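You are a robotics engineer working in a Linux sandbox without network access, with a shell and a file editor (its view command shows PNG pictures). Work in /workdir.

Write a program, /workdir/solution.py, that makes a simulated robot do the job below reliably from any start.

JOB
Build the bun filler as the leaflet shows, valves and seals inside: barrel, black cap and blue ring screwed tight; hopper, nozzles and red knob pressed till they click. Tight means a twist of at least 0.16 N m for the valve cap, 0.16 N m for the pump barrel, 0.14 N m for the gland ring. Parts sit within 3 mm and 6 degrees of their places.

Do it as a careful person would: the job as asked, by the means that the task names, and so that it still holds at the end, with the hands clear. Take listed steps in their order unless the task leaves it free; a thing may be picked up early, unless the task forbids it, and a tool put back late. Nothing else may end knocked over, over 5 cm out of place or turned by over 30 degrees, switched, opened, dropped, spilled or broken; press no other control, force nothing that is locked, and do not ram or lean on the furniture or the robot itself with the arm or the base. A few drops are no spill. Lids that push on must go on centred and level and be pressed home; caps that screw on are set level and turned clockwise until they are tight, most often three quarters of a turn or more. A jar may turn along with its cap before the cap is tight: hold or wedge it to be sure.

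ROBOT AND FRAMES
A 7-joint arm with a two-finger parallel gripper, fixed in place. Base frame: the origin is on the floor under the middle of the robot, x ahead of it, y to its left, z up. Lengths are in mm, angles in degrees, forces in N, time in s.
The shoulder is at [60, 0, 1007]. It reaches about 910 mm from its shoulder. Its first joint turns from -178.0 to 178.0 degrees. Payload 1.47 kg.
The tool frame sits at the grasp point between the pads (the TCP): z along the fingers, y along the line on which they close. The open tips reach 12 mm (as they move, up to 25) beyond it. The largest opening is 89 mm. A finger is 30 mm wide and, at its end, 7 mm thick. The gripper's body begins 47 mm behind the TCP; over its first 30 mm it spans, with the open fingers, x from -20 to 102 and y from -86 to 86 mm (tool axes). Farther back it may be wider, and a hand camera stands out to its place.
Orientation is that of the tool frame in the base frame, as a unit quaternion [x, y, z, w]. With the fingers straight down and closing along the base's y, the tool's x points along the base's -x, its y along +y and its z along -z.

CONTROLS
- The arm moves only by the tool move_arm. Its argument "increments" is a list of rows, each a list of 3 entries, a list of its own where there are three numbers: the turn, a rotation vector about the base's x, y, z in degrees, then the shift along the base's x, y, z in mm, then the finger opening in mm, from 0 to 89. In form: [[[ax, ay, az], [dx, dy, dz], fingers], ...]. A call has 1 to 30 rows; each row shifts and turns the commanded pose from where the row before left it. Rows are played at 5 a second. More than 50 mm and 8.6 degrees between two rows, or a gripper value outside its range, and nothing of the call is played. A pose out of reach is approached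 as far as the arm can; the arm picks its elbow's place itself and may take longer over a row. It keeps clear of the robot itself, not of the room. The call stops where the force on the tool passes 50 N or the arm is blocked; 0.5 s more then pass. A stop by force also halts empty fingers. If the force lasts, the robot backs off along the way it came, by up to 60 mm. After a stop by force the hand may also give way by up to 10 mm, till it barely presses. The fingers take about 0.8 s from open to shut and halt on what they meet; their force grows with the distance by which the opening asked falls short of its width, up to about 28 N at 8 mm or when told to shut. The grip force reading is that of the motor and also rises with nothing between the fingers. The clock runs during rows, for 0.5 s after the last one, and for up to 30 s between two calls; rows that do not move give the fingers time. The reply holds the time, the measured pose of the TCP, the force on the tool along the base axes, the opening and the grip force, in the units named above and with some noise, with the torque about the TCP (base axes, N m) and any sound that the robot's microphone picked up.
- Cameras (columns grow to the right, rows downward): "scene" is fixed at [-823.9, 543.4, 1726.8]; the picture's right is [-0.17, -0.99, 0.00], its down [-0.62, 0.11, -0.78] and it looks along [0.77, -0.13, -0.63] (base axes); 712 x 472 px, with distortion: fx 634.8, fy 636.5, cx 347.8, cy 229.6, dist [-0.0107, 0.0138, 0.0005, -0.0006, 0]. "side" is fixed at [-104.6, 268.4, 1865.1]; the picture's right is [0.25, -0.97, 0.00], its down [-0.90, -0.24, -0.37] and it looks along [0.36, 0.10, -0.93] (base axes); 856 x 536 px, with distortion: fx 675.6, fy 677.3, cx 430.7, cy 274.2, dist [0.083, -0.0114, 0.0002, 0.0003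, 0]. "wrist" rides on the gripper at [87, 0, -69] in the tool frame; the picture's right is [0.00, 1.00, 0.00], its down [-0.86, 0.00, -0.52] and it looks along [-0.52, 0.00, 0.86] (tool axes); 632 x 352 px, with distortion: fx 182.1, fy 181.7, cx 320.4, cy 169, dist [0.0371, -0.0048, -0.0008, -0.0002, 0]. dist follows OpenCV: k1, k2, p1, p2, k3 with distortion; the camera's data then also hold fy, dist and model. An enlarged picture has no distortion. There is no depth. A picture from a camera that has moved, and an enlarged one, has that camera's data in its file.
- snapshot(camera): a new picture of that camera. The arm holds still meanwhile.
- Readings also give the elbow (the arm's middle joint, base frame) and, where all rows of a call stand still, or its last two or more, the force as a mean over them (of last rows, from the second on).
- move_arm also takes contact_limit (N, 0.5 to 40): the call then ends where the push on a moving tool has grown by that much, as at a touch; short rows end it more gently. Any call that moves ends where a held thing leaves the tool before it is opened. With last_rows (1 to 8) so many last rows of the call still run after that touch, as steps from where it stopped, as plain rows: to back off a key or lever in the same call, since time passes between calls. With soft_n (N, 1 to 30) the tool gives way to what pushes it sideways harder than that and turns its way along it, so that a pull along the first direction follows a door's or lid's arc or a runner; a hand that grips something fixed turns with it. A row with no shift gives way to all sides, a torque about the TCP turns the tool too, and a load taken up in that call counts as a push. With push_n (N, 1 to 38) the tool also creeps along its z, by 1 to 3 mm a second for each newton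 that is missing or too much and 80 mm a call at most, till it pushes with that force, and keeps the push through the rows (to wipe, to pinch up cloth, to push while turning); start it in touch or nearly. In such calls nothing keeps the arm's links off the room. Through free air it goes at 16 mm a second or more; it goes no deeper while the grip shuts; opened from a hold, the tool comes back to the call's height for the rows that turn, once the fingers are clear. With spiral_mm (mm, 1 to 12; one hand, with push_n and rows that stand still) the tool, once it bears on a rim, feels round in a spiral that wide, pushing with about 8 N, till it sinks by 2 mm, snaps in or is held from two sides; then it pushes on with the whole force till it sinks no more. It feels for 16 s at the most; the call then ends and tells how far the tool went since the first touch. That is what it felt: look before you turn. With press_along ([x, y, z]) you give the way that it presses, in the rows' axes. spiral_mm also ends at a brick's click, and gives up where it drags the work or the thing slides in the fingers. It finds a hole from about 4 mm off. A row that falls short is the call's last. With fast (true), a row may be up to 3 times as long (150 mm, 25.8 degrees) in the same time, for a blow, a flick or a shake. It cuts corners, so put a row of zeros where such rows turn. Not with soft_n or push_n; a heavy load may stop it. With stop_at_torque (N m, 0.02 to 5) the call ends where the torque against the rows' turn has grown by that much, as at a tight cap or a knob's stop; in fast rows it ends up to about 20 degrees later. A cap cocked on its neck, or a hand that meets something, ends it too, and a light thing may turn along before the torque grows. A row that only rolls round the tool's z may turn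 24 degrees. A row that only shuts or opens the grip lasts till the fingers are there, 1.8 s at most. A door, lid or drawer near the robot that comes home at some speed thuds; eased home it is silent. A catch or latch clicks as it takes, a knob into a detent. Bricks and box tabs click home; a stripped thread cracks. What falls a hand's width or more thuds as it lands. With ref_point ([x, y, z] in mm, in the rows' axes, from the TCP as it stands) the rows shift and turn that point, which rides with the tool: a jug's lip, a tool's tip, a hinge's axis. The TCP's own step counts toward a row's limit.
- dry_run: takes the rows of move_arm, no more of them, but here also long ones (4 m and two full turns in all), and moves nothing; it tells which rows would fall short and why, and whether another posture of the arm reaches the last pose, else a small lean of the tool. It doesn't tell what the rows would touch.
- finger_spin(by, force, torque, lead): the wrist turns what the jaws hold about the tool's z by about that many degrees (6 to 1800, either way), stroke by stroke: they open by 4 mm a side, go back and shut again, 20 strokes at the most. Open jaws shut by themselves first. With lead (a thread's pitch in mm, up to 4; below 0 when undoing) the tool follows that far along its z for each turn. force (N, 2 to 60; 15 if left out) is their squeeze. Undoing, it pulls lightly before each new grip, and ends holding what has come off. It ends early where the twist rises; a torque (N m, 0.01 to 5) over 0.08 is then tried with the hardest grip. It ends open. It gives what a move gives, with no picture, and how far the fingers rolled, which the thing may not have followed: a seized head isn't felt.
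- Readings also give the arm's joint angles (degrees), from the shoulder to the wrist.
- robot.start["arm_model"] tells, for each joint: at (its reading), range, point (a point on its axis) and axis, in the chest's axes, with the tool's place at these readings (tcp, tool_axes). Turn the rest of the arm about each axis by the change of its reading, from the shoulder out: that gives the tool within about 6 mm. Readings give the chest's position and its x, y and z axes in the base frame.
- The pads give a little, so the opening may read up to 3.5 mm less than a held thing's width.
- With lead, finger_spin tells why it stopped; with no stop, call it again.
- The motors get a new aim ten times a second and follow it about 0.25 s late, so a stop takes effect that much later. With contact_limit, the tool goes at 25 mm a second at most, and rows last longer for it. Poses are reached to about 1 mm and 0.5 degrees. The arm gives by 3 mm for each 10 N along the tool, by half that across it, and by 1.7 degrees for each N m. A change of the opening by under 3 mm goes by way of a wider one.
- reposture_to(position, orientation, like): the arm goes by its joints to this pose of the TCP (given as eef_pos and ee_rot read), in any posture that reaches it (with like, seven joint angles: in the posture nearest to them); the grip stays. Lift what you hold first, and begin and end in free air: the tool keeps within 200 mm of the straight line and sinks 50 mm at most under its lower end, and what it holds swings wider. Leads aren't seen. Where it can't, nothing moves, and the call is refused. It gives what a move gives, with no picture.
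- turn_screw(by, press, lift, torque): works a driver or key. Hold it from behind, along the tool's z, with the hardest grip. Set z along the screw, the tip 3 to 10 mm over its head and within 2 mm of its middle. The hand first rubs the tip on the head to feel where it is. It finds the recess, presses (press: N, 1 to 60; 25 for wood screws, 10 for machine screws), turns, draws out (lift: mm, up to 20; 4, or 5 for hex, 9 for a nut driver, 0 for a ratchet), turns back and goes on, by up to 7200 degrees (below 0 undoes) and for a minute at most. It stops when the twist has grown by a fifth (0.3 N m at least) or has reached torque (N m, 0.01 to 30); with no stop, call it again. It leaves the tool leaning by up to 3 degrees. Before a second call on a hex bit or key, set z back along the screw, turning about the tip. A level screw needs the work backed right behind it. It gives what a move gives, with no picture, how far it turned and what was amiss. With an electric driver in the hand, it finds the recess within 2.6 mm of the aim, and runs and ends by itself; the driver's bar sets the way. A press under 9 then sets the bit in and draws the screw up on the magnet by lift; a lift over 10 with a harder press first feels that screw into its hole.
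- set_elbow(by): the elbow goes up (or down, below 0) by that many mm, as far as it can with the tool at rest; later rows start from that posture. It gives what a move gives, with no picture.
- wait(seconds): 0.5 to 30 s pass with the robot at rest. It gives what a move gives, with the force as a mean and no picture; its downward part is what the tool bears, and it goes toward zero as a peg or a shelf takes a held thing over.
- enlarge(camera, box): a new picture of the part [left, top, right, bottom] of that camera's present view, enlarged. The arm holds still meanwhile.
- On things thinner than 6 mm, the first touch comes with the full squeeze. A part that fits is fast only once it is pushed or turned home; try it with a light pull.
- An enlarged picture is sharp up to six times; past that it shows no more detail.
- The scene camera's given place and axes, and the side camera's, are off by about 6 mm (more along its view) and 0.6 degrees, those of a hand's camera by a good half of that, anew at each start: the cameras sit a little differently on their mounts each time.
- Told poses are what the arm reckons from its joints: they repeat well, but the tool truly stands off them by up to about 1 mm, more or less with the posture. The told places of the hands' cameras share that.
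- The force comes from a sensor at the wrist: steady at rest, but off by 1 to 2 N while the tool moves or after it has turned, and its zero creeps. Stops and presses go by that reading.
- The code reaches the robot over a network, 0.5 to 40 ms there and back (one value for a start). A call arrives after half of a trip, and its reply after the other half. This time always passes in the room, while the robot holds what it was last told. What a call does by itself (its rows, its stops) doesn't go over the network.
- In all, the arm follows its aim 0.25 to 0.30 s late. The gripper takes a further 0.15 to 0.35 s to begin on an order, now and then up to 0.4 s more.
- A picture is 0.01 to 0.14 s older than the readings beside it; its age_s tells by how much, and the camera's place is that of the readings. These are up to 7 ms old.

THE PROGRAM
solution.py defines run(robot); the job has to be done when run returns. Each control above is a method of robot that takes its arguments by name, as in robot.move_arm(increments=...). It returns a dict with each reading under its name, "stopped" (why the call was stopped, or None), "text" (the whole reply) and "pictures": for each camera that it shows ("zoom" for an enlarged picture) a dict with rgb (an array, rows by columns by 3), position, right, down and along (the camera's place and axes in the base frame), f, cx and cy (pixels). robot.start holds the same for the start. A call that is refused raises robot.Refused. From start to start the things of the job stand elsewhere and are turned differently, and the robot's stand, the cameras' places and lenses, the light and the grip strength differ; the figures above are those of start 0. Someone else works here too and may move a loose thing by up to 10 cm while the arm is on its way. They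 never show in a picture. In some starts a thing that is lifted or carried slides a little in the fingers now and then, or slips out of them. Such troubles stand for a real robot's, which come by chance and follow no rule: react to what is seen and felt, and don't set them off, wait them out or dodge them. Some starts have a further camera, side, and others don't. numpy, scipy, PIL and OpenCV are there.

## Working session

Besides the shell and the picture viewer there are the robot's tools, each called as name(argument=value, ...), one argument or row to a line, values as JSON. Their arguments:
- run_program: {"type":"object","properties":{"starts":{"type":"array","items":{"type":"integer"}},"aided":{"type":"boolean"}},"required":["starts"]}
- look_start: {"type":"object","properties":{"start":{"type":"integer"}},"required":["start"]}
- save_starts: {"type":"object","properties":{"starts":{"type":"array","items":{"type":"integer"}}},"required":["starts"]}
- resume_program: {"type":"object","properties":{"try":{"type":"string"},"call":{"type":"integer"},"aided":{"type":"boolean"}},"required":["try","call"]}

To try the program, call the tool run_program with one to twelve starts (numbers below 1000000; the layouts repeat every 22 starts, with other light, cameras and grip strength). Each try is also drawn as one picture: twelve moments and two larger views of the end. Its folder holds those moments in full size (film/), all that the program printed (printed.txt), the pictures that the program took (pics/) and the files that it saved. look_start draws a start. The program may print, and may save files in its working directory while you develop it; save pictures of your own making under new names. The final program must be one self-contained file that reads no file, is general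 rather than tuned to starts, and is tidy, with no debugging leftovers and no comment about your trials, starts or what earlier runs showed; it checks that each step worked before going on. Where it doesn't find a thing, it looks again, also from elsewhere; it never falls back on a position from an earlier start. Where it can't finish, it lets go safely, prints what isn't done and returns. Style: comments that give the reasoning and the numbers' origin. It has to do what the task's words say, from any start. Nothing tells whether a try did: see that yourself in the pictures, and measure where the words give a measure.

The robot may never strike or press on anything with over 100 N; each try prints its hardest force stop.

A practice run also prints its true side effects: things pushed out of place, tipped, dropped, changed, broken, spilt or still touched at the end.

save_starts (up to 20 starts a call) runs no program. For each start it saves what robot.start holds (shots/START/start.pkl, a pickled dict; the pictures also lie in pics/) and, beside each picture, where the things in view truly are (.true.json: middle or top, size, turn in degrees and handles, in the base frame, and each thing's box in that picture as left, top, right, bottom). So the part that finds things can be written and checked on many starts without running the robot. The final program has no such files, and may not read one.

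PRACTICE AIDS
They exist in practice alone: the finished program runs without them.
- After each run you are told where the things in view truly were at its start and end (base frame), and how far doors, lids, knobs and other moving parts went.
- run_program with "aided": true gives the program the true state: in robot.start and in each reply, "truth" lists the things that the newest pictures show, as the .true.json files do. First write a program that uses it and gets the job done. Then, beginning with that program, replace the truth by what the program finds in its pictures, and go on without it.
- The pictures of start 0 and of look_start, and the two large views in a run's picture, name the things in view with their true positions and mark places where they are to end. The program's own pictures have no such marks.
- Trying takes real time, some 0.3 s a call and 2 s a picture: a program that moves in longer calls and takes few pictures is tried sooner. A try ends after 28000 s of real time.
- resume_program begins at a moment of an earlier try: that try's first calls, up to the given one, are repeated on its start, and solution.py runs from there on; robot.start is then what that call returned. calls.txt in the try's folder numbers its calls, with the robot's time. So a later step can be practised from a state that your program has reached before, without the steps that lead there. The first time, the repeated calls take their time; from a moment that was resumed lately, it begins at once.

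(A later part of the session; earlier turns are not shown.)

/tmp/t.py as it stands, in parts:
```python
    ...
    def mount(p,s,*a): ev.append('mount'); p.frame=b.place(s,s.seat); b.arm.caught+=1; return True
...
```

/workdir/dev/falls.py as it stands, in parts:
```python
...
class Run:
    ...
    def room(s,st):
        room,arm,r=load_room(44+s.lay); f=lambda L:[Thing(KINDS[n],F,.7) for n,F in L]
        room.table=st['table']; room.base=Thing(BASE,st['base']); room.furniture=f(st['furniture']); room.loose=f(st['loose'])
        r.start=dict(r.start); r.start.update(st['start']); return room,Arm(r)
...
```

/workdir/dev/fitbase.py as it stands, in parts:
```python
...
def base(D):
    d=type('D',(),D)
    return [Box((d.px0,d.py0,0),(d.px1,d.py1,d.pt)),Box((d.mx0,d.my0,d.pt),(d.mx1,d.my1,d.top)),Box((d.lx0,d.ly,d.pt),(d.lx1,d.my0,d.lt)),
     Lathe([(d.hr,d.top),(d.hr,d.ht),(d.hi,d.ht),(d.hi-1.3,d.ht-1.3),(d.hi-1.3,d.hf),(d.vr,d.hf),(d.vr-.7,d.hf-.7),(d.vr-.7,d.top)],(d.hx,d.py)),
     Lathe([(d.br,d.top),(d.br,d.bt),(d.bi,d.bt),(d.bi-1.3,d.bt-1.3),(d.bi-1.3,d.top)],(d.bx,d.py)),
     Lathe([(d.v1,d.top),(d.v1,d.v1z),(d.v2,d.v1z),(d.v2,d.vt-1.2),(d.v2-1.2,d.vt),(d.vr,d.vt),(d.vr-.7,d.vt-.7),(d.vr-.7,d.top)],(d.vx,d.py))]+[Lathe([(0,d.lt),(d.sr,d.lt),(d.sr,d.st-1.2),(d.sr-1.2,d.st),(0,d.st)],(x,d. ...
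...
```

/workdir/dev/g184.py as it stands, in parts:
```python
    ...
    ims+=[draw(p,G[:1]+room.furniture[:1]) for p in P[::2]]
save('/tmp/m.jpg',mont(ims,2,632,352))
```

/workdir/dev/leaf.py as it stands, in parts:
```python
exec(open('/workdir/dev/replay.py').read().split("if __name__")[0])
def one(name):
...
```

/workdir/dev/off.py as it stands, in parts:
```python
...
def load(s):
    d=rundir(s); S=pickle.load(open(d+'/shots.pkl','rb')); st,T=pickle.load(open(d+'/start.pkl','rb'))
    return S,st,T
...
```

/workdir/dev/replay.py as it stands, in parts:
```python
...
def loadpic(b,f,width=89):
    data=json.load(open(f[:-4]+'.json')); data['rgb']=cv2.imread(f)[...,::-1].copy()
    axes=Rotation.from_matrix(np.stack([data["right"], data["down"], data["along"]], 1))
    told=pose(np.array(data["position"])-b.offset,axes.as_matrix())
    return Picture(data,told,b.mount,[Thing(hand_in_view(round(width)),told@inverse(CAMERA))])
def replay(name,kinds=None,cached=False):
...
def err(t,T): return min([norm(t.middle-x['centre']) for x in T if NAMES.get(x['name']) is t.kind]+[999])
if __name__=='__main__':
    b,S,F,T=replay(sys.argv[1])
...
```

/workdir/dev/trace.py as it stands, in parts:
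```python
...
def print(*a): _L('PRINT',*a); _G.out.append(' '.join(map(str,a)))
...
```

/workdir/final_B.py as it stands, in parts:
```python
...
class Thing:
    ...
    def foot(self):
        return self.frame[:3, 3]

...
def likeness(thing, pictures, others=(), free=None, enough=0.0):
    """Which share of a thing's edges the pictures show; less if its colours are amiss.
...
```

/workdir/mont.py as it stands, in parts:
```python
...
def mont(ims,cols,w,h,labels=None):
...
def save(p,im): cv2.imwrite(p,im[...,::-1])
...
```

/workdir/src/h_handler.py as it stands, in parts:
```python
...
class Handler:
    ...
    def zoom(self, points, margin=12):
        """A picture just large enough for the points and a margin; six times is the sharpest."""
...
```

run_program(
  starts=[206,212,198,200,202,210,214,215,217,218,219,209],
)

```text
start 206: the program ran to its end; ended at 1291 s after 876 calls; force stops 0; side effects: none; picture: runs/039_start206/film.png
truly, at the start (base frame, mm): bun filler base middle [394.0, 309.0, 776.0], turned -139.0 degrees; poppet valve middle [355.0, -194.0, 758.0], turned -175.0 degrees; sealing ring middle [305.0, 636.0, 758.0], turned -87.0 degrees; poppet valve middle [526.0, 14.0, 766.0], turned 132.0 degrees; sealing ring middle [308.0, 556.0, 758.0], turned -87.0 degrees; pump piston middle [487.0, -5.0, 810.0], turned -90.0 degrees; hopper lid middle [472.0, 562.0, 764.0], turned -62.0 degrees; filling nozzle middle [564.0, 170.0, 777.0], turned 73.0 degrees; filling nozzle middle [447.0, 30.0, 785.0], turned -115.0 degrees; valve cap middle [416.0, -89.0, 763.0], turned 5.0 degrees; pump barrel middle [248.0, 101.0, 785.0], turned 93.0 degrees; gland ring middle [452.0, 139.0, 754.0], turned 15.0 degrees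; plunger knob middle [648.0, 6.0, 753.0], turned 25.0 degrees; custard hopper middle [459.0, 726.0, 803.0], turned -113.0 degrees
truly, at the end (base frame, mm): bun filler base middle [393.0, 309.0, 776.0], turned -139.0 degrees; poppet valve middle [455.0, 340.0, 796.0], turned -107.0 degrees; sealing ring middle [455.0, 339.0, 799.0], turned -123.0 degrees; poppet valve middle [339.0, 240.0, 796.0], turned 149.0 degrees; sealing ring middle [390.0, 282.0, 781.0], turned -126.0 degrees; pump piston middle [389.0, 283.0, 846.0], turned -49.0 degrees; hopper lid middle [454.0, 339.0, 921.0], turned -78.0 degrees; filling nozzle middle [344.0, 315.0, 807.0], turned 153.0 degrees; filling nozzle middle [302.0, 278.0, 808.0], turned -71.0 degrees; valve cap middle [340.0, 240.0, 807.0], turned 58.0 degrees; pump barrel middle [389.0, 283.0, 829.0], turned 112.0 degrees; gland ring middle [389.0, 283.0, 872.0], turned -32.0 degrees; plunger knob middle [389.0, 283.0, 913.0], turned 64.0 degrees; custard hopper middle [454.0, 339.0, 857.0], turned -179.0 degrees; grey parts board middle [406.0, 615.0, 749.0], turned -87.0 degrees
The hopper seal stopped 3 mm short.
The hopper seal stopped 3 mm short.
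The hopper seal stopped 3 mm short.
At the hopper seal: the hopper seal doesn't go in.
The bun filler is built.

start 212: the program ran to its end; ended at 1470 s after 1046 calls; force stops 0; side effects: none; picture: runs/039_start212/film.png
truly, at the start (base frame, mm): bun filler base middle [407.0, 562.0, 776.0], turned 121.0 degrees; poppet valve middle [457.0, 189.0, 758.0], turned -165.0 degrees; sealing ring middle [69.0, 648.0, 758.0], turned -45.0 degrees; poppet valve middle [669.0, 110.0, 758.0], turned -138.0 degrees; sealing ring middle [125.0, 592.0, 758.0], turned -45.0 degrees; pump piston middle [631.0, 341.0, 810.0], turned -45.0 degrees; hopper lid middle [200.0, 651.0, 764.0], turned -45.0 degrees; filling nozzle middle [673.0, 253.0, 785.0], turned 103.0 degrees; filling nozzle middle [409.0, 288.0, 785.0], turned -117.0 degrees; valve cap middle [550.0, 394.0, 763.0], turned 137.0 degrees; pump barrel middle [282.0, 442.0, 785.0], turned -164.0 degrees; gland ring middle [603.0, 455.0, 754.0], turned -50.0 degrees; plunger knob middle [516.0, 268.0, 760.0], turned -164.0 degrees; custard hopper middle [111.0, 752.0, 803.0], turned 130.0 degrees; grey parts board middle [157.0, 701.0, 749.0], turned -45.0 degrees
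truly, at the end (base frame, mm): bun filler base middle [408.0, 562.0, 776.0], turned 121.0 degrees; poppet valve middle [428.0, 497.0, 796.0], turned -137.0 degrees; sealing ring middle [383.0, 571.0, 781.0], turned -52.0 degrees; poppet valve middle [349.0, 627.0, 796.0], turned -80.0 degrees; sealing ring middle [428.0, 498.0, 799.0], turned -31.0 degrees; pump piston middle [382.0, 570.0, 846.0], turned -15.0 degrees; hopper lid middle [428.0, 497.0, 921.0], turned -69.0 degrees; filling nozzle middle [393.0, 658.0, 807.0], turned 134.0 degrees; filling nozzle middle [422.0, 611.0, 807.0], turned -96.0 degrees; valve cap middle [349.0, 627.0, 807.0], turned 167.0 degrees; pump barrel middle [383.0, 571.0, 829.0], turned -165.0 degrees; gland ring middle [383.0, 571.0, 872.0], turned 42.0 degrees; plunger knob middle [383.0, 571.0, 913.0], turned -131.0 degrees; custard hopper middle [427.0, 497.0, 857.0], turned 167.0 degrees; grey fittings board middle [567.0, 291.0, 749.0], turned -45.0 degrees; bun filler leaflet middle [601.0, 694.0, 873.0], turned -47.0 degrees
The inlet valve stopped 7 mm short.
The outlet valve stopped 23 mm short.
The barrel stopped 3 mm short.
At the blue ring: the blue ring has been moved.
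The blue ring isn't where it was; looking for it.
The red knob stopped 3 mm short.
The hopper stopped 3 mm short.
The bun filler is built.

start 198: the program ran to its end; ended at 1228 s after 827 calls; force stops 0; side effects: none; picture: runs/039_start198/film.png
truly, at the start (base frame, mm): bun filler base middle [334.0, 444.0, 776.0], turned -57.0 degrees; poppet valve middle [625.0, 156.0, 766.0], turned 89.0 degrees; sealing ring middle [-4.0, 577.0, 758.0], turned -49.0 degrees; poppet valve middle [387.0, 76.0, 758.0], turned -146.0 degrees; sealing ring middle [48.0, 516.0, 758.0], turned -49.0 degrees; pump piston middle [594.0, 242.0, 810.0], turned -43.0 degrees; hopper lid middle [127.0, 570.0, 764.0], turned -49.0 degrees; filling nozzle middle [579.0, -26.0, 747.0], turned 26.0 degrees; filling nozzle middle [270.0, 198.0, 777.0], turned -51.0 degrees; valve cap middle [611.0, 104.0, 763.0], turned 12.0 degrees; pump barrel middle [255.0, 265.0, 785.0], turned -64.0 degrees; gland ring middle [460.0, 67.0, 754.0], turned 33.0 degrees; plunger knob middle [648.0, 436.0, 753.0], turned 159.0 degrees; custard hopper middle [-53.0, 708.0, 795.0], turned 56.0 degrees; bun filler leaflet middle [437.0, 636.0, 873.0], turned -45.0 degrees; grey fittings board middle [532.0, 190.0, 749.0], turned -43.0 degrees
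truly, at the end (base frame, mm): bun filler base middle [334.0, 444.0, 776.0], turned -57.0 degrees; poppet valve middle [395.0, 381.0, 796.0], turned 124.0 degrees; sealing ring middle [360.0, 436.0, 781.0], turned -139.0 degrees; poppet valve middle [313.0, 509.0, 796.0], turned -96.0 degrees; sealing ring middle [313.0, 508.0, 799.0], turned -104.0 degrees; pump piston middle [360.0, 436.0, 846.0], turned -12.0 degrees; hopper lid middle [313.0, 507.0, 921.0], turned -66.0 degrees; filling nozzle middle [353.0, 348.0, 808.0], turned 104.0 degrees; filling nozzle middle [321.0, 395.0, 807.0], turned 112.0 degrees; valve cap middle [395.0, 380.0, 807.0], turned 56.0 degrees; pump barrel middle [360.0, 436.0, 829.0], turned -59.0 degrees; gland ring middle [360.0, 436.0, 872.0], turned 73.0 degrees; plunger knob middle [360.0, 436.0, 913.0], turned 137.0 degrees; custard hopper middle [313.0, 508.0, 857.0], turned 7.0 degrees; bun filler leaflet middle [437.0, 636.0, 873.0], turned -45.0 degrees; grey parts board middle [88.0, 623.0, 749.0], turned -49.0 degrees
At the blue ring: the blue ring has been moved.
The bun filler is built.

start 200: the program ran to its end; ended at 1141 s after 780 calls; force stops 0; side effects: none; picture: runs/039_start200/film.png
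truly, at the start (base frame, mm): bun filler base middle [312.0, 417.0, 776.0], turned 48.0 degrees; poppet valve middle [726.0, 272.0, 766.0], turned 37.0 degrees; sealing ring middle [51.0, 593.0, 758.0], turned -49.0 degrees; poppet valve middle [506.0, 54.0, 758.0], turned 162.0 degrees; sealing ring middle [104.0, 532.0, 758.0], turned -49.0 degrees; pump piston middle [665.0, 274.0, 810.0], turned -42.0 degrees; hopper lid middle [203.0, 580.0, 764.0], turned -162.0 degrees; filling nozzle middle [424.0, 361.0, 777.0], turned -63.0 degrees; filling nozzle middle [542.0, 138.0, 785.0], turned -21.0 degrees; valve cap middle [549.0, 198.0, 763.0], turned -119.0 degrees; pump barrel middle [668.0, 115.0, 793.0], turned 174.0 degrees; gland ring middle [575.0, -6.0, 748.0], turned 101.0 degrees; plunger knob middle [521.0, 398.0, 753.0], turned -14.0 degrees; custard hopper middle [215.0, 791.0, 795.0], turned 134.0 degrees; grey parts board middle [143.0, 639.0, 749.0], turned -49.0 degrees
truly, at the end (base frame, mm): bun filler base middle [311.0, 417.0, 776.0], turned 48.0 degrees; poppet valve middle [356.0, 493.0, 796.0], turned 65.0 degrees; sealing ring middle [255.0, 380.0, 799.0], turned -100.0 degrees; poppet valve middle [255.0, 380.0, 796.0], turned -152.0 degrees; sealing ring middle [312.0, 444.0, 781.0], turned -101.0 degrees; pump piston middle [312.0, 444.0, 846.0], turned -5.0 degrees; hopper lid middle [254.0, 379.0, 921.0], turned -175.0 degrees; filling nozzle middle [398.0, 459.0, 807.0], turned -54.0 degrees; filling nozzle middle [363.0, 418.0, 807.0], turned -43.0 degrees; valve cap middle [357.0, 493.0, 807.0], turned -85.0 degrees; pump barrel middle [312.0, 444.0, 829.0], turned -136.0 degrees; gland ring middle [312.0, 444.0, 872.0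], turned 159.0 degrees; plunger knob middle [312.0, 444.0, 913.0], turned 3.0 degrees; custard hopper middle [254.0, 380.0, 857.0], turned -119.0 degrees; grey parts board middle [143.0, 639.0, 749.0], turned -49.0 degrees; bun filler leaflet middle [555.0, 631.0, 873.0], turned -46.0 degrees
The bun filler is built.

start 202: the program ran to its end; ended at 1297 s after 863 calls; force stops 0; side effects: none; picture: runs/039_start202/film.png
truly, at the start (base frame, mm): bun filler base middle [438.0, 506.0, 776.0], turned -40.0 degrees; poppet valve middle [622.0, 315.0, 766.0], turned 29.0 degrees; sealing ring middle [88.0, 588.0, 758.0], turned -41.0 degrees; poppet valve middle [759.0, 264.0, 766.0], turned -36.0 degrees; sealing ring middle [148.0, 535.0, 758.0], turned -41.0 degrees; pump piston middle [666.0, 305.0, 810.0], turned -45.0 degrees; hopper lid middle [219.0, 600.0, 764.0], turned -41.0 degrees; filling nozzle middle [454.0, 224.0, 785.0], turned 35.0 degrees; filling nozzle middle [392.0, 376.0, 777.0], turned 138.0 degrees; valve cap middle [616.0, 155.0, 763.0], turned 124.0 degrees; pump barrel middle [317.0, 423.0, 785.0], turned -136.0 degrees; gland ring middle [721.0, 99.0, 748.0], turned -129.0 degrees; plunger knob middle [626.0, 382.0, 760.0], turned -46.0 degrees; custard hopper middle [241.0, 802.0, 795.0], turned -10.0 degrees; grey parts board middle [173.0, 647.0, 749.0], turned -41.0 degrees
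truly, at the end (base frame, mm): bun filler base middle [438.0, 506.0, 776.0], turned -40.0 degrees; poppet valve middle [399.0, 562.0, 796.0], turned 93.0 degrees; sealing ring middle [464.0, 506.0, 781.0], turned -109.0 degrees; poppet valve middle [515.0, 463.0, 796.0], turned -12.0 degrees; sealing ring middle [400.0, 562.0, 799.0], turned -108.0 degrees; pump piston middle [464.0, 506.0, 846.0], turned -21.0 degrees; hopper lid middle [399.0, 561.0, 921.0], turned -58.0 degrees; filling nozzle middle [440.0, 455.0, 808.0], turned 37.0 degrees; filling nozzle middle [484.0, 420.0, 807.0], turned 165.0 degrees; valve cap middle [514.0, 463.0, 807.0], turned 139.0 degrees; pump barrel middle [464.0, 506.0, 829.0], turned -144.0 degrees; gland ring middle [464.0, 506.0, 872.0], turned -89.0 degrees; plunger knob middle [464.0, 506.0, 913.0], turned -29.0 degrees; custard hopper middle [399.0, 562.0, 857.0], turned 40.0 degrees; grey fittings board middle [603.0, 256.0, 749.0], turned -45.0 degrees
At the hopper: the fingers didn't close on the hopper.
At the first nozzle: the arm stopped on its way (stopped in row 17: the held thing left the tool; the commanded pose is now the measured one).
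The nozzle isn't where it was; looking for it.
The bun filler is built.

start 210: the program ran to its end; ended at 1501 s after 978 calls; force stops 0; side effects: none; picture: runs/039_start210/film.png
truly, at the start (base frame, mm): bun filler base middle [381.0, 385.0, 776.0], turned 140.0 degrees; poppet valve middle [694.0, 117.0, 766.0], turned -80.0 degrees; sealing ring middle [71.0, 560.0, 758.0], turned -41.0 degrees; poppet valve middle [340.0, 260.0, 758.0], turned -114.0 degrees; sealing ring middle [131.0, 507.0, 758.0], turned -41.0 degrees; pump piston middle [666.0, 235.0, 810.0], turned -45.0 degrees; hopper lid middle [216.0, 623.0, 764.0], turned -23.0 degrees; filling nozzle middle [716.0, 150.0, 785.0], turned 125.0 degrees; filling nozzle middle [600.0, 303.0, 785.0], turned 55.0 degrees; valve cap middle [625.0, 120.0, 763.0], turned 1.0 degrees; pump barrel middle [581.0, 440.0, 760.0], turned 4.0 degrees; gland ring middle [681.0, -21.0, 748.0], turned 129.0 degrees; plunger knob middle [515.0, 70.0, 757.0], turned 102.0 degrees; custard hopper middle [58.0, 774.0, 780.0], turned 119.0 degrees; grey fittings board middle [602.0, 185.0, 749.0], turned -45.0 degrees; bun filler leaflet middle [655.0, 584.0, 873.0], turned -46.0 degrees
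truly, at the end (base frame, mm): bun filler base middle [381.0, 385.0, 776.0], turned 140.0 degrees; poppet valve middle [304.0, 428.0, 796.0], turned -40.0 degrees; sealing ring middle [354.0, 385.0, 781.0], turned -109.0 degrees; poppet valve middle [420.0, 329.0, 796.0], turned -114.0 degrees; sealing ring middle [420.0, 330.0, 799.0], turned -124.0 degrees; pump piston middle [355.0, 385.0, 846.0], turned 98.0 degrees; hopper lid middle [419.0, 329.0, 921.0], turned -55.0 degrees; filling nozzle middle [335.0, 469.0, 807.0], turned -176.0 degrees; filling nozzle middle [378.0, 434.0, 808.0], turned 43.0 degrees; valve cap middle [304.0, 427.0, 807.0], turned 55.0 degrees; pump barrel middle [354.0, 385.0, 829.0], turned 37.0 degrees; gland ring middle [354.0, 385.0, 872.0], turned -177.0 degrees; plunger knob middle [354.0, 385.0, 913.0], turned -70.0 degrees; custard hopper middle [420.0, 329.0, 857.0], turned -126.0 degrees; grey parts board middle [156.0, 618.0, 749.0], turned -41.0 degrees
At the piston: the arm stopped on its way (stopped in row 8: the held thing left the tool; the commanded pose is now the measured one).
The piston isn't where it was; looking for it.
At the piston: the arm stopped on its way (stopped in row 8: the held thing left the tool; the commanded pose is now the measured one).
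The bun filler is built.

start 214: the program ran to its end; ended at 1234 s after 880 calls; force stops 0; side effects: none; picture: runs/039_start214/film.png
truly, at the start (base frame, mm): bun filler base middle [336.0, 456.0, 776.0], turned -158.0 degrees; poppet valve middle [525.0, 548.0, 758.0], turned -84.0 degrees; sealing ring middle [20.0, 636.0, 758.0], turned -42.0 degrees; poppet valve middle [610.0, 280.0, 766.0], turned -139.0 degrees; sealing ring middle [79.0, 582.0, 758.0], turned -42.0 degrees; pump piston middle [631.0, 341.0, 810.0], turned -45.0 degrees; hopper lid middle [243.0, 709.0, 764.0], turned -48.0 degrees; filling nozzle middle [485.0, 122.0, 777.0], turned 109.0 degrees; filling nozzle middle [750.0, 450.0, 777.0], turned 16.0 degrees; valve cap middle [629.0, 63.0, 755.0], turned 137.0 degrees; pump barrel middle [676.0, 122.0, 785.0], turned 89.0 degrees; gland ring middle [491.0, 382.0, 756.0], turned 127.0 degrees; plunger knob middle [701.0, 257.0, 760.0], turned -68.0 degrees; custard hopper middle [36.0, 791.0, 803.0], turned -48.0 degrees; grey fittings board middle [567.0, 291.0, 749.0], turned -45.0 degrees
truly, at the end (base frame, mm): bun filler base middle [336.0, 455.0, 776.0], turned -158.0 degrees; poppet valve middle [404.0, 463.0, 796.0], turned -80.0 degrees; sealing ring middle [404.0, 463.0, 799.0], turned -113.0 degrees; poppet valve middle [263.0, 408.0, 796.0], turned -112.0 degrees; sealing ring middle [324.0, 432.0, 781.0], turned -110.0 degrees; pump piston middle [324.0, 432.0, 846.0], turned -17.0 degrees; hopper lid middle [403.0, 463.0, 921.0], turned -70.0 degrees; filling nozzle middle [239.0, 455.0, 807.0], turned -128.0 degrees; filling nozzle middle [291.0, 477.0, 808.0], turned -10.0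 degrees; valve cap middle [262.0, 408.0, 807.0], turned 178.0 degrees; pump barrel middle [324.0, 432.0, 829.0], turned 134.0 degrees; gland ring middle [324.0, 432.0, 872.0], turned 145.0 degrees; plunger knob middle [324.0, 432.0, 913.0], turned -23.0 degrees; custard hopper middle [404.0, 464.0, 857.0], turned 165.0 degrees; grey fittings board middle [567.0, 291.0, 749.0], turned -45.0 degrees; bun filler leaflet middle [615.0, 671.0, 873.0], turned -38.0 degrees
At the hopper: the arm stopped on its way (stopped in row 8: the held thing left the tool; the commanded pose is now the measured one).
The hopper isn't where it was; looking for it.
At the hopper: the hopper has been moved.
The hopper isn't where it was; looking for it.
The bun filler is built.

start 215: the program ran to its end; ended at 1171 s after 783 calls; force stops 0; side effects: none; picture: runs/039_start215/film.png
truly, at the start (base frame, mm): bun filler base middle [340.0, 509.0, 776.0], turned -45.0 degrees; poppet valve middle [472.0, 186.0, 766.0], turned 37.0 degrees; sealing ring middle [2.0, 621.0, 758.0], turned -52.0 degrees; poppet valve middle [463.0, 414.0, 758.0], turned 125.0 degrees; sealing ring middle [52.0, 558.0, 758.0], turned -52.0 degrees; pump piston middle [595.0, 305.0, 810.0], turned -45.0 degrees; hopper lid middle [177.0, 395.0, 756.0], turned -102.0 degrees; filling nozzle middle [648.0, 112.0, 777.0], turned -101.0 degrees; filling nozzle middle [539.0, 348.0, 785.0], turned 167.0 degrees; valve cap middle [434.0, 563.0, 755.0], turned 67.0 degrees; pump barrel middle [313.0, 323.0, 785.0], turned 8.0 degrees; gland ring middle [590.0, 83.0, 748.0], turned -173.0 degrees; plunger knob middle [468.0, 96.0, 753.0], turned 131.0 degrees; custard hopper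 middle [76.0, 783.0, 803.0], turned 157.0 degrees; grey fittings board middle [532.0, 256.0, 749.0], turned -45.0 degrees
truly, at the end (base frame, mm): bun filler base middle [339.0, 509.0, 776.0], turned -45.0 degrees; poppet valve middle [412.0, 460.0, 796.0], turned 64.0 degrees; sealing ring middle [304.0, 567.0, 799.0], turned -84.0 degrees; poppet valve middle [305.0, 567.0, 796.0], turned 141.0 degrees; sealing ring middle [365.0, 506.0, 781.0], turned -82.0 degrees; pump piston middle [365.0, 507.0, 846.0], turned -15.0 degrees; hopper lid middle [304.0, 567.0, 921.0], turned -106.0 degrees; filling nozzle middle [376.0, 419.0, 808.0], turned -44.0 degrees; filling nozzle middle [337.0, 459.0, 808.0], turned 37.0 degrees; valve cap middle [412.0, 460.0, 807.0], turned 27.0 degrees; pump barrel middle [366.0, 507.0, 829.0], turned 14.0 degrees; gland ring middle [366.0, 507.0, 872.0], turned -103.0 degrees; plunger knob middle [365.0, 507.0, 913.0], turned 146.0 degrees; custard hopper middle [305.0, 567.0, 857.0], turned 137.0 degrees; bun filler leaflet middle [535.0, 669.0, 873.0], turned -43.0 degrees; grey parts board middle [96.0, 663.0, 749.0], turned -52.0 degrees
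The bun filler is built.

start 217: the program ran to its end; ended at 1210 s after 865 calls; force stops 0; side effects: none; picture: runs/039_start217/film.png
truly, at the start (base frame, mm): bun filler base middle [469.0, 395.0, 776.0], turned -48.0 degrees; poppet valve middle [629.0, 369.0, 758.0], turned 131.0 degrees; sealing ring middle [168.0, 511.0, 758.0], turned -45.0 degrees; poppet valve middle [516.0, 177.0, 766.0], turned 101.0 degrees; sealing ring middle [224.0, 455.0, 758.0], turned -45.0 degrees; pump piston middle [724.0, 206.0, 810.0], turned -43.0 degrees; hopper lid middle [299.0, 514.0, 764.0], turned -45.0 degrees; filling nozzle middle [553.0, 1.0, 777.0], turned 35.0 degrees; filling nozzle middle [630.0, 177.0, 785.0], turned -111.0 degrees; valve cap middle [710.0, -71.0, 755.0], turned 21.0 degrees; pump barrel middle [769.0, 149.0, 793.0], turned 153.0 degrees; gland ring middle [758.0, 65.0, 755.0], turned -160.0 degrees; plunger knob middle [383.0, 242.0, 753.0], turned -81.0 degrees; custard hopper middle [207.0, 691.0, 803.0], turned 165.0 degrees; bun filler leaflet middle [632.0, 591.0, 873.0], turned -54.0 degrees; grey parts board middle [256.0, 564.0, 749.0], turned -45.0 degrees
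truly, at the end (base frame, mm): bun filler base middle [469.0, 395.0, 776.0], turned -48.0 degrees; poppet valve middle [540.0, 343.0, 796.0], turned 164.0 degrees; sealing ring middle [496.0, 391.0, 781.0], turned -98.0 degrees; poppet valve middle [437.0, 455.0, 796.0], turned 132.0 degrees; pump piston middle [496.0, 392.0, 846.0], turned -17.0 degrees; hopper lid middle [438.0, 454.0, 921.0], turned -60.0 degrees; filling nozzle middle [503.0, 304.0, 808.0], turned 100.0 degrees; filling nozzle middle [465.0, 344.0, 808.0], turned 153.0 degrees; valve cap middle [540.0, 343.0, 807.0], turned 64.0 degrees; pump barrel middle [495.0, 392.0, 829.0], turned -177.0 degrees; gland ring middle [495.0, 392.0, 872.0], turned -107.0 degrees; plunger knob middle [496.0, 392.0, 913.0], turned -95.0 degrees; custard hopper middle [437.0, 455.0, 857.0], turned 137.0 degrees; bun filler leaflet middle [632.0, 591.0, 873.0], turned -54.0 degrees; grey parts board middle [256.0, 564.0, 749.0], turned -45.0 degrees
At the red knob: the red knob has been moved.
The red knob isn't where it was; looking for it.
The bun filler is built.

start 218: the program ran to its end; ended at 1298 s after 897 calls; force stops 0; side effects: none; picture: runs/039_start218/film.png
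truly, at the start (base frame, mm): bun filler base middle [451.0, 392.0, 776.0], turned -43.0 degrees; poppet valve middle [593.0, 410.0, 758.0], turned -142.0 degrees; sealing ring middle [169.0, 541.0, 758.0], turned -43.0 degrees; poppet valve middle [626.0, 383.0, 758.0], turned -155.0 degrees; sealing ring middle [227.0, 486.0, 758.0], turned -43.0 degrees; pump piston middle [737.0, 235.0, 810.0], turned -45.0 degrees; hopper lid middle [97.0, 610.0, 764.0], turned 48.0 degrees; filling nozzle middle [729.0, 180.0, 785.0], turned -35.0 degrees; filling nozzle middle [706.0, 296.0, 785.0], turned -29.0 degrees; valve cap middle [471.0, 162.0, 755.0], turned -139.0 degrees; pump barrel middle [778.0, 6.0, 785.0], turned 170.0 degrees; gland ring middle [566.0, 257.0, 756.0], turned -91.0 degrees; plunger knob middle [357.0, 297.0, 753.0], turned -99.0 degrees; custard hopper middle [202.0, 716.0, 803.0], turned -48.0 degrees; grey parts board middle [255.0, 597.0, 749.0], turned -43.0 degrees
truly, at the end (base frame, mm): bun filler base middle [451.0, 392.0, 776.0], turned -43.0 degrees; poppet valve middle [414.0, 449.0, 796.0], turned -134.0 degrees; sealing ring middle [477.0, 390.0, 781.0], turned -95.0 degrees; poppet valve middle [525.0, 346.0, 796.0], turned -153.0 degrees; sealing ring middle [415.0, 449.0, 799.0], turned -59.0 degrees; pump piston middle [477.0, 390.0, 846.0], turned -20.0 degrees; hopper lid middle [414.0, 448.0, 921.0], turned 14.0 degrees; filling nozzle middle [492.0, 303.0, 807.0], turned -153.0 degrees; filling nozzle middle [451.0, 342.0, 807.0], turned 118.0 degrees; valve cap middle [525.0, 345.0, 807.0], turned -123.0 degrees; pump barrel middle [477.0, 391.0, 829.0], turned -152.0 degrees; gland ring middle [477.0, 391.0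, 872.0], turned -93.0 degrees; plunger knob middle [477.0, 390.0, 913.0], turned -101.0 degrees; custard hopper middle [414.0, 449.0, 857.0], turned -103.0 degrees; grey fittings board middle [673.0, 185.0, 749.0], turned -45.0 degrees
At the second nozzle: the arm stopped on its way (stopped in row 8: the held thing left the tool; the commanded pose is now the measured one).
The nozzle isn't where it was; looking for it.
At the second nozzle: the arm stopped on its way (stopped in row 9: the held thing left the tool; the commanded pose is now the measured one).
The nozzle isn't where it was; looking for it.
The bun filler is built.

start 219: the program ran to its end; ended at 1330 s after 906 calls; force stops 0; side effects: none; picture: runs/039_start219/film.png
truly, at the start (base frame, mm): bun filler base middle [310.0, 381.0, 776.0], turned 144.0 degrees; poppet valve middle [727.0, 145.0, 747.0], turned -115.0 degrees; sealing ring middle [43.0, 579.0, 758.0], turned -43.0 degrees; poppet valve middle [437.0, 449.0, 758.0], turned 14.0 degrees; sealing ring middle [101.0, 524.0, 758.0], turned -43.0 degrees; pump piston middle [646.0, 282.0, 810.0], turned -40.0 degrees; hopper lid middle [310.0, 609.0, 762.0], turned -34.0 degrees; filling nozzle middle [610.0, 350.0, 785.0], turned 28.0 degrees; filling nozzle middle [588.0, 263.0, 785.0], turned -101.0 degrees; valve cap middle [622.0, 110.0, 763.0], turned -32.0 degrees; pump barrel middle [555.0, 192.0, 793.0], turned -109.0 degrees; gland ring middle [739.0, 211.0, 756.0], turned -2.0 degrees; plunger knob middle [612.0, 44.0, 758.0], turned -62.0 degrees; custard hopper middle [73.0, 694.0, 803.0], turned -115.0 degrees; grey fittings board middle [587.0, 227.0, 749.0], turned -40.0 degrees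; bun filler leaflet middle [606.0, 647.0, 873.0], turned -35.0 degrees
truly, at the end (base frame, mm): bun filler base middle [310.0, 380.0, 776.0], turned 143.0 degrees; poppet valve middle [231.0, 419.0, 796.0], turned 147.0 degrees; sealing ring middle [284.0, 379.0, 781.0], turned 163.0 degrees; poppet valve middle [353.0, 327.0, 796.0], turned 16.0 degrees; sealing ring middle [353.0, 328.0, 799.0], turned -116.0 degrees; pump piston middle [284.0, 379.0, 846.0], turned -6.0 degrees; hopper lid middle [352.0, 327.0, 921.0], turned -53.0 degrees; filling nozzle middle [304.0, 429.0, 808.0], turned 55.0 degrees; filling nozzle middle [260.0, 464.0, 808.0], turned -50.0 degrees; valve cap middle [231.0, 418.0, 807.0], turned 21.0 degrees; pump barrel middle [284.0, 379.0, 829.0], turned -75.0 degrees; gland ring middle [284.0, 379.0, 872.0], turned 41.0 degrees; plunger knob middle [284.0, 379.0, 913.0], turned 3.0 degrees; custard hopper middle [353.0, 327.0, 857.0], turned -157.0 degrees; bun filler leaflet middle [606.0, 647.0, 873.0], turned -35.0 degrees; grey fittings board middle [587.0, 227.0, 749.0], turned -40.0 degrees
At the red knob: the arm stopped on its way (stopped in row 11: the held thing left the tool; the commanded pose is now the measured one).
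The red knob isn't where it was; looking for it.
At the first nozzle: the arm stopped on its way (stopped in row 12: the held thing left the tool; the commanded pose is now the measured one).
The nozzle isn't where it was; looking for it.
The bun filler is built.

start 209: the program ran to its end; ended at 1246 s after 839 calls; force stops 0; side effects: none; picture: runs/039_start209/film.png
truly, at the start (base frame, mm): bun filler base middle [440.0, 356.0, 776.0], turned -52.0 degrees; poppet valve middle [233.0, 310.0, 758.0], turned 141.0 degrees; sealing ring middle [134.0, 473.0, 758.0], turned -38.0 degrees; poppet valve middle [545.0, 219.0, 766.0], turned 139.0 degrees; sealing ring middle [197.0, 423.0, 758.0], turned -38.0 degrees; pump piston middle [701.0, 199.0, 810.0], turned -45.0 degrees; hopper lid middle [265.0, 491.0, 764.0], turned -38.0 degrees; filling nozzle middle [610.0, 202.0, 785.0], turned -126.0 degrees; filling nozzle middle [345.0, 217.0, 777.0], turned 136.0 degrees; valve cap middle [755.0, 95.0, 763.0], turned 132.0 degrees; pump barrel middle [781.0, 327.0, 760.0], turned -56.0 degrees; gland ring middle [751.0, -41.0, 748.0], turned -102.0 degrees; plunger knob middle [541.0, 9.0, 753.0], turned 177.0 degrees; custard hopper middle [163.0, 632.0, 803.0], turned 69.0 degrees; grey fittings board middle [638.0, 150.0, 749.0], turned -45.0 degrees
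truly, at the end (base frame, mm): bun filler base middle [440.0, 356.0, 776.0], turned -52.0 degrees; poppet valve middle [413.0, 419.0, 796.0], turned 129.0 degrees; sealing ring middle [413.0, 419.0, 799.0], turned -111.0 degrees; poppet valve middle [507.0, 299.0, 796.0], turned 149.0 degrees; sealing ring middle [466.0, 351.0, 781.0], turned -50.0 degrees; pump piston middle [466.0, 351.0, 846.0], turned -21.0 degrees; hopper lid middle [413.0, 419.0, 921.0], turned -53.0 degrees; filling nozzle middle [466.0, 262.0, 807.0], turned -93.0 degrees; filling nozzle middle [432.0, 306.0, 807.0], turned 5.0 degrees; valve cap middle [506.0, 299.0, 807.0], turned 159.0 degrees; pump barrel middle [466.0, 351.0, 829.0], turned 14.0 degrees; gland ring middle [466.0, 351.0, 872.0], turned -59.0 degrees; plunger knob middle [466.0, 351.0, 913.0], turned -163.0 degrees; custard hopper middle [413.0, 419.0, 857.0], turned 48.0 degrees; grey fittings board middle [638.0, 150.0, 749.0], turned -45.0 degrees; bun filler leaflet middle [611.0, 549.0, 873.0], turned -48.0 degrees
The bun filler is built.
```

save_starts(
  starts=[212],
)

```text
shots/212: start.pkl, pics/000_scene.true.json, pics/000_wrist.true.json, pics/000_side.true.json
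```

```bash
cd /workdir && cat > dev/g212.py <<'E'
exec(open('/workdir/dev/replay.py').read().split("if __name__")[0])
b,S,F,T=replay('039_start212',[]); room=b.room
print('mount',b.mount.round(2),'offset',b.offset.round(1),'base',room.base.foot.round(1),round(room.base.score,2),'lens',b.lens['f'],b.lens['rgb'].shape)
P=[loadpic(b,f) for f in F[:25]]
print([round(likeness(room.base,[p]),2) for p in P])
for n in sorted(glob.glob('dev/cache/*.pkl'))[:8]: print(pickle.load(open(n,'rb'))[1].round(2))
G=F[25:41]
ims=[cv2.imread(f)[...,::-1] for f in G]
import json
def near(run,X):
    F=sorted(glob.glob(f'runs/{run}/pics/*zoom.png'),key=lambda f:int(f.split('/')[-1].split('_')[0])); out=[]
    for f in F:
        d=json.load(open(f[:-4]+'.json')); q=np.array([d['right'],d['down'],d['along']])@(np.array(X)-d['position'])
        u,v=q[:2]/q[2]*d['f']+[d['cx'],d['cy']]; h,w=cv2.imread(f).shape[:2]
        if q[2]>0 and abs(u-w/2)<40 and abs(v-h/2)<40 and d['f']>800: out.append(f)
    return out
G=G[4:14]+near('039_start217',(437,455,799))[-2:]
save('/tmp/m.jpg',mont([cv2.imread(f)[...,::-1] for f in G],4,420,250,[f[14:17]+' '+f.split('/')[-1][:3] for f in G]))
E
python dev/g212.py
```

```text
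mount [5.49 6.1  2.92 0.19 0.24 0.12 0.18] offset [-1.   0.3 -0.7] base [408.3 562.8 741.2] 0.66 lens 182.1 (352, 632, 3)
[0.0, 0.0, 0.0, 0.0, 0.0, 0.0, 0.0, np.float64(0.46), np.float64(0.61), np.float64(0.67), np.float64(0.53), np.float64(0.36), 0.0, 0.0, np.float64(0.43), np.float64(0.66), np.float64(0.72), np.float64(0.67), np.float64(0.58), 0.0, 0.0, np.float64(0.63), np.float64(0.63), np.float64(0.65), np.float64(0.65)]
[ 0.8   0.32 -0.53 -0.13  0.    0.4   0.07]
[-0.55  0.32  2.3  -0.24  0.19  0.34  0.11]
[ 1.11  2.12 -1.09  0.24 -0.09 -0.02  0.15]
[-0.04  0.81  0.96  0.02 -0.35 -0.08  0.27]
[ 1.45 -1.6   0.6   0.35  0.45  0.15  0.52]
[0.83 4.64 3.41 0.13 0.04 0.17 0.26]
[ -0.82  -3.18 -11.18  -0.02   0.34   0.25   0.13]
[-0.18  0.52  0.78  0.37  0.3  -0.07  0.07]
```

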